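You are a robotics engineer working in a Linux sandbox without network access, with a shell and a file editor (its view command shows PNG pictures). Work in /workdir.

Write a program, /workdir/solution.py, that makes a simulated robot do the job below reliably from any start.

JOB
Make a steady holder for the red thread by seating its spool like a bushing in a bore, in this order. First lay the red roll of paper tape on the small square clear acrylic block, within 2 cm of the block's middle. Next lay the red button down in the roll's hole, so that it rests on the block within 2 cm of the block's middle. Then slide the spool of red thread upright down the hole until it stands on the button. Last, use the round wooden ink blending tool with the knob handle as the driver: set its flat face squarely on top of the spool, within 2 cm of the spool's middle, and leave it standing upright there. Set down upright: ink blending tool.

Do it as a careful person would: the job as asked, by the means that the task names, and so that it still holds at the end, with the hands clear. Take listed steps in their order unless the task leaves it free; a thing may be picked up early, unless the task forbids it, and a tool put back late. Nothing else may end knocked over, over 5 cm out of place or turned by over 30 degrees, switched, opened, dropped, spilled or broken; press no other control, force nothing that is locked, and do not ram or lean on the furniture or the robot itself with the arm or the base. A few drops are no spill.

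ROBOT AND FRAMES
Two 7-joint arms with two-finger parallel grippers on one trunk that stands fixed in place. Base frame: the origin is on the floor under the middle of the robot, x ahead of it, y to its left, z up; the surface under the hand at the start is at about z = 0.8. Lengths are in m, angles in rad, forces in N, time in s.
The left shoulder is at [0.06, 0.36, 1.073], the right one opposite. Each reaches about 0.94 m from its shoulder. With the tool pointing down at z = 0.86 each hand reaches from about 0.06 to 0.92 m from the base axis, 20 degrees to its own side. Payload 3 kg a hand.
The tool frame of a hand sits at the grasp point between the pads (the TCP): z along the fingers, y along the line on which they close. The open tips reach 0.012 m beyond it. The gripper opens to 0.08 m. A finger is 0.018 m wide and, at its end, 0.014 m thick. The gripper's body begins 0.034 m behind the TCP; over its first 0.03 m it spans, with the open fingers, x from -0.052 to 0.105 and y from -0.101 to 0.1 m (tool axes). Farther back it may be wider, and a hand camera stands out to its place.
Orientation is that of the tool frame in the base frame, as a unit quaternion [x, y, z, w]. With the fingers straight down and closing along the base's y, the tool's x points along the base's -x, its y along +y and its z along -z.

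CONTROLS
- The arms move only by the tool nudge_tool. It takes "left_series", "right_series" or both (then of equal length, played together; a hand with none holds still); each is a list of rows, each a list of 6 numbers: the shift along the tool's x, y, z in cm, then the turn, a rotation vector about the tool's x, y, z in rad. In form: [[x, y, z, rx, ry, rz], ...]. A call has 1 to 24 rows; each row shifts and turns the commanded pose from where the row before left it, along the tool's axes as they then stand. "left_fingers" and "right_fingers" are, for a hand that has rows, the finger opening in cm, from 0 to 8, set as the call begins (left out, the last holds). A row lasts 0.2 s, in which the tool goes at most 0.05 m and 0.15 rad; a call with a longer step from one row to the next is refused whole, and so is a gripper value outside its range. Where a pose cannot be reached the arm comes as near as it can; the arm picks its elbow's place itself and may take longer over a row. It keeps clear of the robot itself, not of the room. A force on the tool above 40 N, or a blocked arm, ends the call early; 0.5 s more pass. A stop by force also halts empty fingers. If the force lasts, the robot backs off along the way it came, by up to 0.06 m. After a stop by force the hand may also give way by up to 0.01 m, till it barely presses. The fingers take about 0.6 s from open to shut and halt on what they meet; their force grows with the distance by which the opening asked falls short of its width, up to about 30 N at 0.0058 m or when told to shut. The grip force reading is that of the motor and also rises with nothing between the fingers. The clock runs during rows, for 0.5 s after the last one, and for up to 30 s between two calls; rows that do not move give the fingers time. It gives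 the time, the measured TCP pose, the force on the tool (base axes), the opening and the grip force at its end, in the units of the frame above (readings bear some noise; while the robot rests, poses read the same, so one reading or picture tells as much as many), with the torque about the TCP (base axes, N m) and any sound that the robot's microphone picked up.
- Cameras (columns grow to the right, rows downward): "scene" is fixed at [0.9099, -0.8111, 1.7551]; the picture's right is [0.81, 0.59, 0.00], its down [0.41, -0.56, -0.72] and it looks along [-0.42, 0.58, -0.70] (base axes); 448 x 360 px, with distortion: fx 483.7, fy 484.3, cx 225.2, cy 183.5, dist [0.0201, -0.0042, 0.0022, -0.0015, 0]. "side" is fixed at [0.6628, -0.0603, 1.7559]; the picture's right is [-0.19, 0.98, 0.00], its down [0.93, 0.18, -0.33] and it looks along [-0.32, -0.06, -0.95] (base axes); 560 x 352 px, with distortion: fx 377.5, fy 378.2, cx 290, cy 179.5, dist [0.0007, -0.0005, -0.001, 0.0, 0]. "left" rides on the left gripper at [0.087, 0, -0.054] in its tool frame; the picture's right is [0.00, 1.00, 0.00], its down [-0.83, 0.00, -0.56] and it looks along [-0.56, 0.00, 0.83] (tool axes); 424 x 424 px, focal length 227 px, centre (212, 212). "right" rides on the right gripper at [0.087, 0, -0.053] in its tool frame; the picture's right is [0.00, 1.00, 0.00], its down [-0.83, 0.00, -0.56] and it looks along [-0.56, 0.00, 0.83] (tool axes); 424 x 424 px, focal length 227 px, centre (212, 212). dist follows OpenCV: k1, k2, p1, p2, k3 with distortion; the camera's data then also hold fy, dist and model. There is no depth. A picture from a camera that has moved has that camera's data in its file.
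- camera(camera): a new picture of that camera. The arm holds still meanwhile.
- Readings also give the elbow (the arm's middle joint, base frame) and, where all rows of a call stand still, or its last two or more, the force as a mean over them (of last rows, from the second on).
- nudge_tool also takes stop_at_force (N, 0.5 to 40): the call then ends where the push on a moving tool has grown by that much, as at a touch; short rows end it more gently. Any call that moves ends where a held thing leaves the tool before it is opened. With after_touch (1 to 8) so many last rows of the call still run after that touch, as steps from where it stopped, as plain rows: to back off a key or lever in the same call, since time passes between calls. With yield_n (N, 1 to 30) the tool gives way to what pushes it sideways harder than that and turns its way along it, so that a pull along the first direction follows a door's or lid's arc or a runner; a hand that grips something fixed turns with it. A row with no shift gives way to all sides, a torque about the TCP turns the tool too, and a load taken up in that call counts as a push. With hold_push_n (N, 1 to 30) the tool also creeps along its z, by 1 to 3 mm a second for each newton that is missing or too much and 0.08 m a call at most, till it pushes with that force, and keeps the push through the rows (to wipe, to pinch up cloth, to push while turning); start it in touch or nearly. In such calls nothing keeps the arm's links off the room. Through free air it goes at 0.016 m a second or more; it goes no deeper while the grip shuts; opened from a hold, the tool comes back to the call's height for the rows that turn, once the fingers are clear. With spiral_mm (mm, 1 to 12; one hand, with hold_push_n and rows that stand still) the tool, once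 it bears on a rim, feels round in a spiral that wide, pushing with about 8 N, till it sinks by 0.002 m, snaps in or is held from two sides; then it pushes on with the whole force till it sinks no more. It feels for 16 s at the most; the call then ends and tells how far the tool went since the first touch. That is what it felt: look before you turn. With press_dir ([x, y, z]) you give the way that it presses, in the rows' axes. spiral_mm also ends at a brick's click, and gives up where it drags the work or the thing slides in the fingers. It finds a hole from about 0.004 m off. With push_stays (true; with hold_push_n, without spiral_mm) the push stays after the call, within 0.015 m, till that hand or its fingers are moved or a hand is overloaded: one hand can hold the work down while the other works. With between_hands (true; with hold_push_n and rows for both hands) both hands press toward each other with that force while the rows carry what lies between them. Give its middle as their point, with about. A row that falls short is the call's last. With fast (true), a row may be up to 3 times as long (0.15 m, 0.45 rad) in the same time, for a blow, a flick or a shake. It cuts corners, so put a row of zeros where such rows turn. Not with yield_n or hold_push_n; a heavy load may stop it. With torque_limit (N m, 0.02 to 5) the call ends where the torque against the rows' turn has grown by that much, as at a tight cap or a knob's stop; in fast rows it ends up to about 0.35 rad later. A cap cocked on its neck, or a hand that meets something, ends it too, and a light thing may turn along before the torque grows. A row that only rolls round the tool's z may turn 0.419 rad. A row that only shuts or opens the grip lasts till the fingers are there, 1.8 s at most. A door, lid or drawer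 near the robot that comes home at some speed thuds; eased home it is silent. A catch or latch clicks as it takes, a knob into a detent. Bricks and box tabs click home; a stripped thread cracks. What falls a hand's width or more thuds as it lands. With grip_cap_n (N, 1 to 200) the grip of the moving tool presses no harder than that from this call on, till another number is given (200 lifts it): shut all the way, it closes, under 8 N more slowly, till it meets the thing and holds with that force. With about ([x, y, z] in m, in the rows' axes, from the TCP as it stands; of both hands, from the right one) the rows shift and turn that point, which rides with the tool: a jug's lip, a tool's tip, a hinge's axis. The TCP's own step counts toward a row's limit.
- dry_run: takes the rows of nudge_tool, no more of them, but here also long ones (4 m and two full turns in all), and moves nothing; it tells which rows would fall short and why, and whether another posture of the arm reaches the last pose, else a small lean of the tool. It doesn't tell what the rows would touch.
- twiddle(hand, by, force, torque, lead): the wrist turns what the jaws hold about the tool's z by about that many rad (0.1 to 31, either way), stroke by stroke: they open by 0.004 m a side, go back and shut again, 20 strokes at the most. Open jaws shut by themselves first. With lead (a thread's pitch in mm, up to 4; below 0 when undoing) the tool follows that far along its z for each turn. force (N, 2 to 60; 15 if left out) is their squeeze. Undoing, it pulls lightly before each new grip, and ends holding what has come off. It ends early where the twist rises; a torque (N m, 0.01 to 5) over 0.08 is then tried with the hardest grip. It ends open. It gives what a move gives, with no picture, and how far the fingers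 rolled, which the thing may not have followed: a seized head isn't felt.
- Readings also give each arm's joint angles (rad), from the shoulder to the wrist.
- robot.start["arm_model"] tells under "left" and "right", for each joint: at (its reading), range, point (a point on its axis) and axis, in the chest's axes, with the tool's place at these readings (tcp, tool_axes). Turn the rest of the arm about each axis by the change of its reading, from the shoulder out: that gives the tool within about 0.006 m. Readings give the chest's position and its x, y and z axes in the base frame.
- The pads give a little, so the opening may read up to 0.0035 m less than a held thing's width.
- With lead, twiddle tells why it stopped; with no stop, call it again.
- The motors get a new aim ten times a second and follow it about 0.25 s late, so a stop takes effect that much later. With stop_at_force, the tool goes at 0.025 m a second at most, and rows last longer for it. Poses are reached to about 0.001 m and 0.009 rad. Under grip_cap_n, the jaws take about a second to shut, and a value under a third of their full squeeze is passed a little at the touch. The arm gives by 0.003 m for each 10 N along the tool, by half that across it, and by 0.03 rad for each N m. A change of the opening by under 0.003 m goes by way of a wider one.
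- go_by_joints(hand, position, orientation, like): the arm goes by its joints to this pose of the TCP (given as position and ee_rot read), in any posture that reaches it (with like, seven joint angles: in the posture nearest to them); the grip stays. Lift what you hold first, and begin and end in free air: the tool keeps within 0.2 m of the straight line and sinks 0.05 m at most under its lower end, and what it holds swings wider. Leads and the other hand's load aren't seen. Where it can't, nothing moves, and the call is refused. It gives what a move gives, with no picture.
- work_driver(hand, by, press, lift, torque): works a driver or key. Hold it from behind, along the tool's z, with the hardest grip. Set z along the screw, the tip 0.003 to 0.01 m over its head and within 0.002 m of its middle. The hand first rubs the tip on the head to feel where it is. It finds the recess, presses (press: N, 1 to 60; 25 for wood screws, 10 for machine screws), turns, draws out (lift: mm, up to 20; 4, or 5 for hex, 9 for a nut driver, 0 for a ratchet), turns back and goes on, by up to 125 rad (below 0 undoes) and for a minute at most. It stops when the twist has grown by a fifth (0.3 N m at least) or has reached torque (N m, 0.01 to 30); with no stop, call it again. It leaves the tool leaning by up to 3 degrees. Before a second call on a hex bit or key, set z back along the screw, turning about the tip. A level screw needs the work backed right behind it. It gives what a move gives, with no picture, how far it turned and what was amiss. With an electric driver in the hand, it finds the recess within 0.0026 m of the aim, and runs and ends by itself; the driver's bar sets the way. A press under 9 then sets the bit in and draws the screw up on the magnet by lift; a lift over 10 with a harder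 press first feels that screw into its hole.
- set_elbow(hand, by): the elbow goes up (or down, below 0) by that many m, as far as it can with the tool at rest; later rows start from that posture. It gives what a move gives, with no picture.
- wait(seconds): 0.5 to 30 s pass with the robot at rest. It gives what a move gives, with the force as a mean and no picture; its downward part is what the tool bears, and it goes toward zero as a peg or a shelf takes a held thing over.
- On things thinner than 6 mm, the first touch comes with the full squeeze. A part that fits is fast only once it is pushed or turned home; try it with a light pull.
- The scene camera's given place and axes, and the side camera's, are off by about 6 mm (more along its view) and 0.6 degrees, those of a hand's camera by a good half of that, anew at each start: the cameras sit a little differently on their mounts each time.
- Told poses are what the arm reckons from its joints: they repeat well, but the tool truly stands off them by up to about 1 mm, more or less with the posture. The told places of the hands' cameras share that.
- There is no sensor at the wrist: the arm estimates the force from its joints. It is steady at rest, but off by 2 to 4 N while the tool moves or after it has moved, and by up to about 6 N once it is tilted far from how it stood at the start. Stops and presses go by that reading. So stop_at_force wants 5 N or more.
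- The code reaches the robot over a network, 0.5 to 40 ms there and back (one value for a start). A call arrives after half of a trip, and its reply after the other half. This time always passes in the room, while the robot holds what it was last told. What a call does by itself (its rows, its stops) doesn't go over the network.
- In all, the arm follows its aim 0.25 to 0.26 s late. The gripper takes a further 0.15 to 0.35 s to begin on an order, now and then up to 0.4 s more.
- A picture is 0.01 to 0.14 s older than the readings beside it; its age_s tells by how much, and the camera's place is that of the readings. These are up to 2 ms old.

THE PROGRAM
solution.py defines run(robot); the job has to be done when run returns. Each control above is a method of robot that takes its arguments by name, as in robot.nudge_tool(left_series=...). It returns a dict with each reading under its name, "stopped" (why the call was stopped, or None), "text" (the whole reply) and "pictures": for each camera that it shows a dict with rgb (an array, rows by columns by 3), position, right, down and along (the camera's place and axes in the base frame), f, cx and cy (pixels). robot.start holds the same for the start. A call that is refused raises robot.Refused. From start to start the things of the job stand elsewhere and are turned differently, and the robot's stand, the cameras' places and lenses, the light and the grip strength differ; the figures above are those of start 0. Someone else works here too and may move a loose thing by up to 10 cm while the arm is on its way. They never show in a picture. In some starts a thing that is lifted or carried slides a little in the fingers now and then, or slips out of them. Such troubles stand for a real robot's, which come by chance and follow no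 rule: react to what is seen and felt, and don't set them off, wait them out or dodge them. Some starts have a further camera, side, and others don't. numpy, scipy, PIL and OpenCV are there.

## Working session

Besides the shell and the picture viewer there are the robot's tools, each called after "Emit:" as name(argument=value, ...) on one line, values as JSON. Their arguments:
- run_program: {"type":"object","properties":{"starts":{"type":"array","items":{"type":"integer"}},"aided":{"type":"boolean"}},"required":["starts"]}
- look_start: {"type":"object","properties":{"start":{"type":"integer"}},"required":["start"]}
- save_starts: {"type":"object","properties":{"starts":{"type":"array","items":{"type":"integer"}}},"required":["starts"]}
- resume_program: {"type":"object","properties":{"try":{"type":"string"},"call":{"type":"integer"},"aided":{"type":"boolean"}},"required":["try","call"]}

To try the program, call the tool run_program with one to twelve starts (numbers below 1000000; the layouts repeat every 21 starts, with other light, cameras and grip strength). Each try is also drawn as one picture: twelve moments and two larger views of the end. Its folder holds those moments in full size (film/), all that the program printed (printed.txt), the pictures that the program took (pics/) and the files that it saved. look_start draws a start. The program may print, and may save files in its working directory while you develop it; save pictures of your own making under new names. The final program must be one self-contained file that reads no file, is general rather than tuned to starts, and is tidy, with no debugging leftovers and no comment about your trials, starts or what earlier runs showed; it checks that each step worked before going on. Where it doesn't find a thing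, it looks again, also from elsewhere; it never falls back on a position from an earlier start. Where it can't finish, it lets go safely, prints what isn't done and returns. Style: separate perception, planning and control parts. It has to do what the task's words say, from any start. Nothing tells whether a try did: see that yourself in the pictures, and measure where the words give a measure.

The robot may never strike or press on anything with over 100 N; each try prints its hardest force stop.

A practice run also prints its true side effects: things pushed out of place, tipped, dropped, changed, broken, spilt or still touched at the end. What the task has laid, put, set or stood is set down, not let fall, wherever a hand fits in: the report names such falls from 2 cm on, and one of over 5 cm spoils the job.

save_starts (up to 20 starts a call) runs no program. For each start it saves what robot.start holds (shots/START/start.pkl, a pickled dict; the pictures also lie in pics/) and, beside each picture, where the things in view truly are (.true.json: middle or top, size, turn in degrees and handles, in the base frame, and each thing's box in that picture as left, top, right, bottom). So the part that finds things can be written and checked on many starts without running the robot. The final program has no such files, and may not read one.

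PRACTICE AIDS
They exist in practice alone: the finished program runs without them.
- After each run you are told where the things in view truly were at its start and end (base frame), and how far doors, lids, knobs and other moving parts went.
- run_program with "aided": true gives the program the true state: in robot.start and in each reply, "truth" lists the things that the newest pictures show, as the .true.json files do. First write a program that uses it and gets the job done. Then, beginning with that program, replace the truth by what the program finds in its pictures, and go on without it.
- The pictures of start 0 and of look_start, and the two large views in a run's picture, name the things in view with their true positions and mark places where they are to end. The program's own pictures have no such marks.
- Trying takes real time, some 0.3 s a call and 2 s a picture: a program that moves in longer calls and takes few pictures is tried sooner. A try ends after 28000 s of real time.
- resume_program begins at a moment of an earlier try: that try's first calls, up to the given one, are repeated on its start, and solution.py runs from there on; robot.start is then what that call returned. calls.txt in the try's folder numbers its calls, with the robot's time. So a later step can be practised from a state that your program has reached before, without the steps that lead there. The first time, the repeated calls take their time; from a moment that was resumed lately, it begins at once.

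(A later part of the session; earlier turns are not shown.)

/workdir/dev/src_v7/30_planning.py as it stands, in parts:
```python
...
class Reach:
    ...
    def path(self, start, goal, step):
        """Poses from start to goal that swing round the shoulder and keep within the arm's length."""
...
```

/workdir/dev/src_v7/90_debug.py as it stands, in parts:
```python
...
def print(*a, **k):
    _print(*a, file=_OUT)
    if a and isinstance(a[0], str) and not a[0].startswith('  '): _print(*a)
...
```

View /workdir/runs/070_start160/film.png

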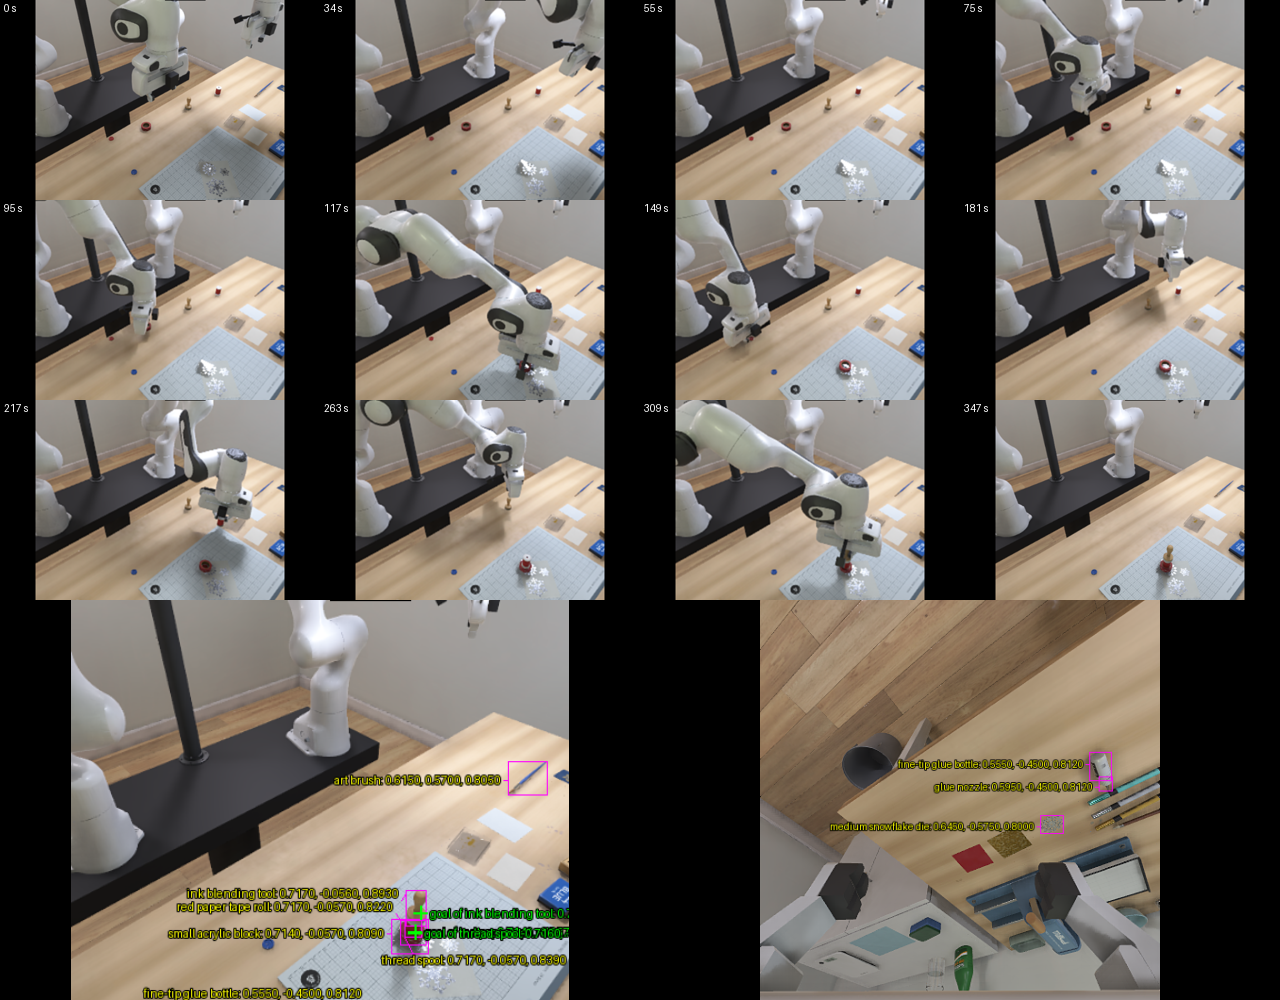

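View /workdir/runs/070_start164/film.png

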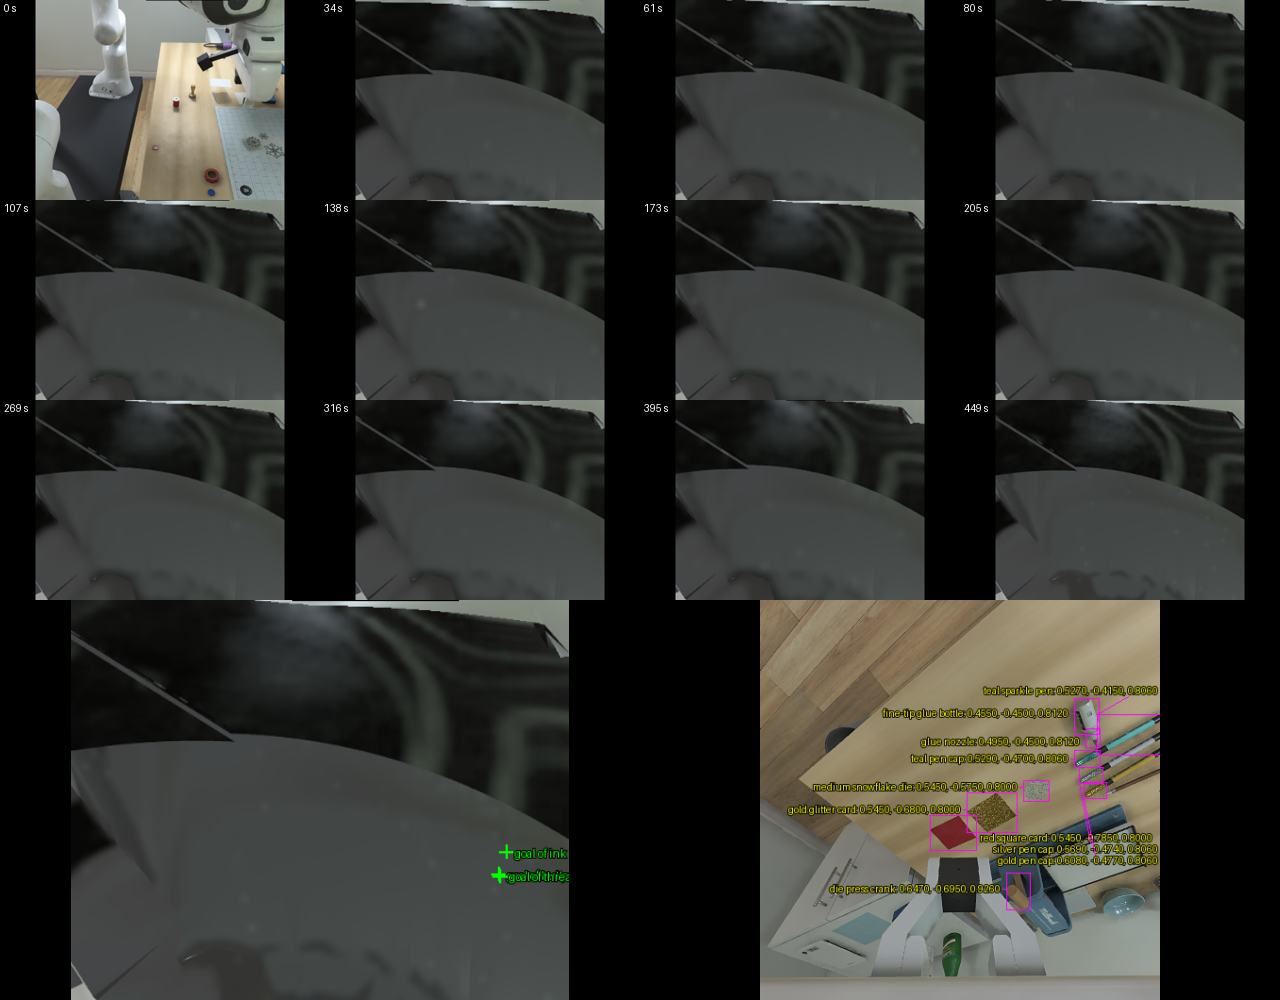

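```bash
cd /workdir && for s in 155 156 157 158 159 160 161 162 163 164; do echo "== $s"; cat runs/070_start$s/printed.txt; done; ls runs/070_start160; grep -n -i -E "stop|force" runs/070_start160/calls.txt | cut -c1-220 | tail -30
```

```text
== 155
The thread holder is built.
== 156
The thread holder is built.
== 157
The thread holder is built.
== 158
The thread holder is built.
== 159
The thread holder is built.
== 160
The thread holder is built.
== 161
The thread holder is built.
== 162
The thread holder is built.
== 163
The thread holder is built.
== 164
Trouble: the thread spool slipped out of the fingers
The thread holder is built.
calls.txt
film
film.png
pics
printed.txt
solution.py
```

```bash
cd /workdir && python3 - <<'E'
import glob,os
from PIL import Image, ImageDraw
W=Image.new('RGB',(5*330,2*330))
for i,s in enumerate(range(155,165)):
    fs=sorted(glob.glob(f'runs/070_start{s}/pics/*.png'))
    print(s,len(fs),[os.path.basename(f) for f in fs[-3:]])
    im=Image.open(fs[-1]).convert('RGB').resize((330,330))
    ImageDraw.Draw(im).text((4,4),f'{s} {os.path.basename(fs[-1])}',fill=(255,255,0))
    W.paste(im,((i%5)*330,(i//5)*330))
W.save('dev/ends_070.png')
E
tail -50 runs/070_start160/calls.txt | cut -c1-200; sed -n 120,165p runs/070_start164/calls.txt | cut -c1-160
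```

```text
155 45 ['180_left.png', '191_left.png', '193_left.png']
156 50 ['190_right.png', '201_right.png', '203_right.png']
157 44 ['183_left.png', '196_left.png', '198_left.png']
158 53 ['221_left.png', '232_left.png', '234_left.png']
159 44 ['180_left.png', '188_left.png', '191_left.png']
160 50 ['202_right.png', '213_right.png', '215_right.png']
161 57 ['217_right.png', '228_right.png', '231_right.png']
162 45 ['177_left.png', '187_left.png', '190_left.png']
163 44 ['185_left.png', '196_left.png', '198_left.png']
164 53 ['242_left.png', '255_left.png', '258_left.png']
136 262.7 s nudge_tool
137 264.0 s nudge_tool
138 265.3 s nudge_tool
139 266.6 s nudge_tool
140 266.6 s camera
141 269.8 s nudge_tool
142 271.1 s nudge_tool
143 272.2 s nudge_tool
144 277.6 s nudge_tool
145 278.9 s nudge_tool
146 278.9 s camera
147 282.1 s nudge_tool
148 283.4 s nudge_tool
149 287.6 s nudge_tool
150 289.7 s nudge_tool
151 291.4 s nudge_tool
152 293.1 s nudge_tool
153 294.8 s nudge_tool
154 296.5 s nudge_tool
155 298.2 s nudge_tool
156 299.9 s nudge_tool
157 301.6 s nudge_tool
158 302.9 s nudge_tool
159 304.2 s nudge_tool
160 305.6 s nudge_tool
161 306.9 s nudge_tool
162 308.2 s nudge_tool
163 309.5 s nudge_tool
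164 310.8 s nudge_tool
165 312.1 s nudge_tool
166 313.2 s nudge_tool
167 314.3 s nudge_tool
168 316.6 s nudge_tool
169 318.1 s nudge_tool
170 319.8 s nudge_tool
171 319.9 s camera
172 322.3 s nudge_tool
173 323.6 s nudge_tool
174 324.9 s nudge_tool
175 326.2 s nudge_tool
176 327.6 s nudge_tool
177 332.3 s nudge_tool
178 333.4 s nudge_tool
179 334.9 s nudge_tool
180 336.5 s nudge_tool
181 336.5 s camera
182 340.2 s nudge_tool
183 340.2 s camera
184 341.8 s nudge_tool
185 346.9 s nudge_tool
120 254.6 s nudge_tool
121 256.8 s nudge_tool
122 258.1 s nudge_tool
123 259.5 s nudge_tool
124 260.8 s nudge_tool
125 262.1 s nudge_tool
126 265.4 s nudge_tool
127 266.6 s nudge_tool
128 267.5 s nudge_tool
129 269.0 s nudge_tool
130 274.7 s nudge_tool
131 275.9 s nudge_tool
132 275.9 s camera
133 279.7 s nudge_tool
134 279.7 s camera
135 283.7 s nudge_tool
136 285.1 s nudge_tool
137 286.4 s nudge_tool
138 287.8 s nudge_tool
139 287.8 s camera
140 289.4 s nudge_tool
141 290.9 s nudge_tool
142 292.4 s nudge_tool
143 298.0 s nudge_tool
144 299.9 s nudge_tool
145 300.0 s camera
146 302.8 s nudge_tool
147 304.1 s nudge_tool
148 308.2 s nudge_tool
149 309.7 s nudge_tool
150 311.7 s nudge_tool
151 313.2 s nudge_tool
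152 315.0 s nudge_tool
153 315.0 s camera
154 316.3 s nudge_tool
155 317.7 s nudge_tool
156 319.3 s nudge_tool
157 319.3 s camera
158 323.1 s nudge_tool
159 323.1 s camera
160 329.0 s nudge_tool
161 330.7 s nudge_tool
162 330.8 s camera
163 334.5 s nudge_tool
164 334.5 s camera
165 338.6 s nudge_tool
```

View /workdir/dev/ends_070.png

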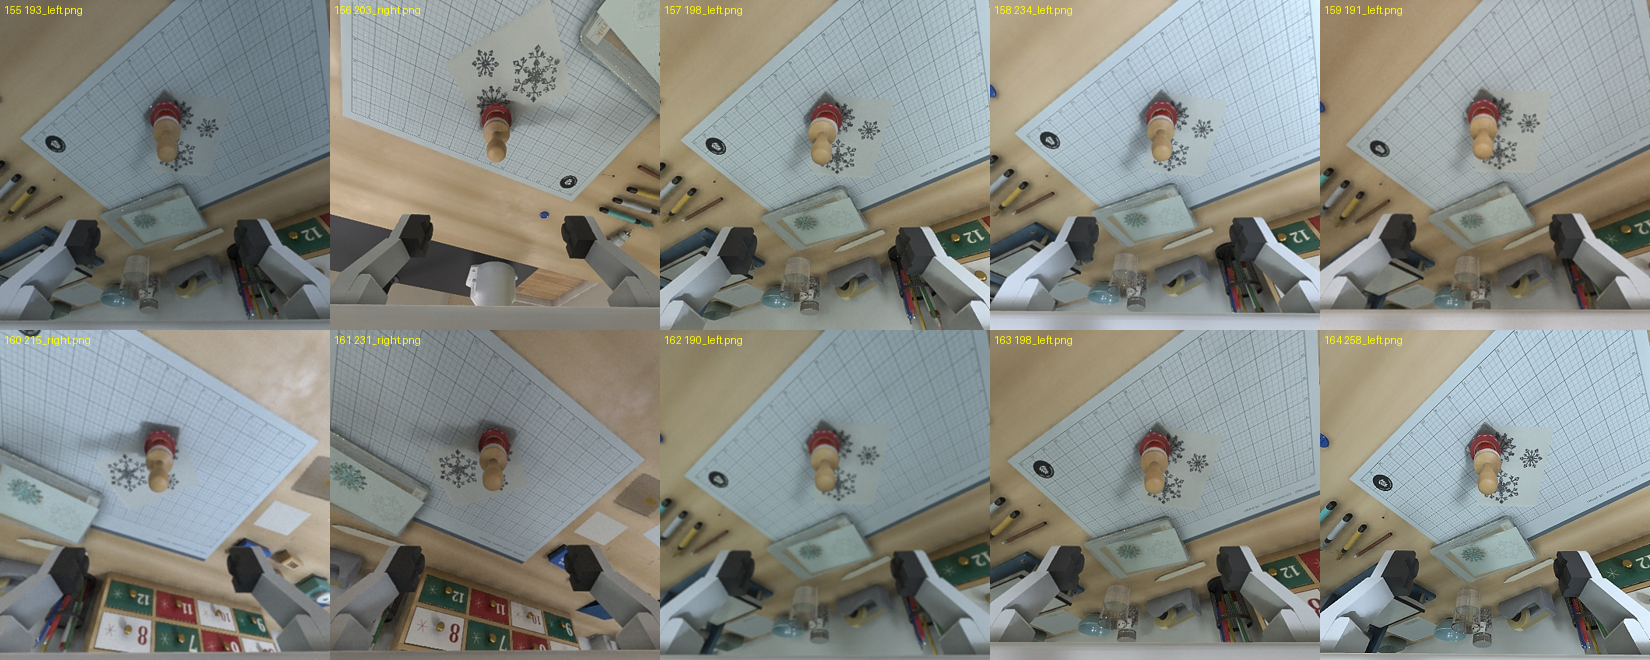

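```bash
cd /workdir && cmp solution.py runs/070_start160/solution.py && echo "same as the file that ran"; grep -n -E "^(import|from) " solution.py; echo "-- leftovers:"; grep -n -i -E "truth|[^_.a-z]open\(|pickle|imwrite|\.save\(|np\.load|debug|TODO|trial|aided|start [0-9]" solution.py; echo "-- prints:"; grep -n "print(" solution.py
```

```text
same as the file that ran
7:from contextlib import suppress
8:from dataclasses import dataclass, field, replace
9:from functools import cached_property
10:from itertools import chain, product
12:import cv2
13:import numpy as np
14:from scipy.optimize import least_squares
15:from scipy.spatial.transform import Rotation
-- leftovers:
-- prints:
1837:                print("Trouble:", trouble)
1846:                print("Trouble:", trouble)
1853:            print("Not done:", words)
1855:            print("The thread holder is built.")
1863:        print("Giving up:", repr(error))
```

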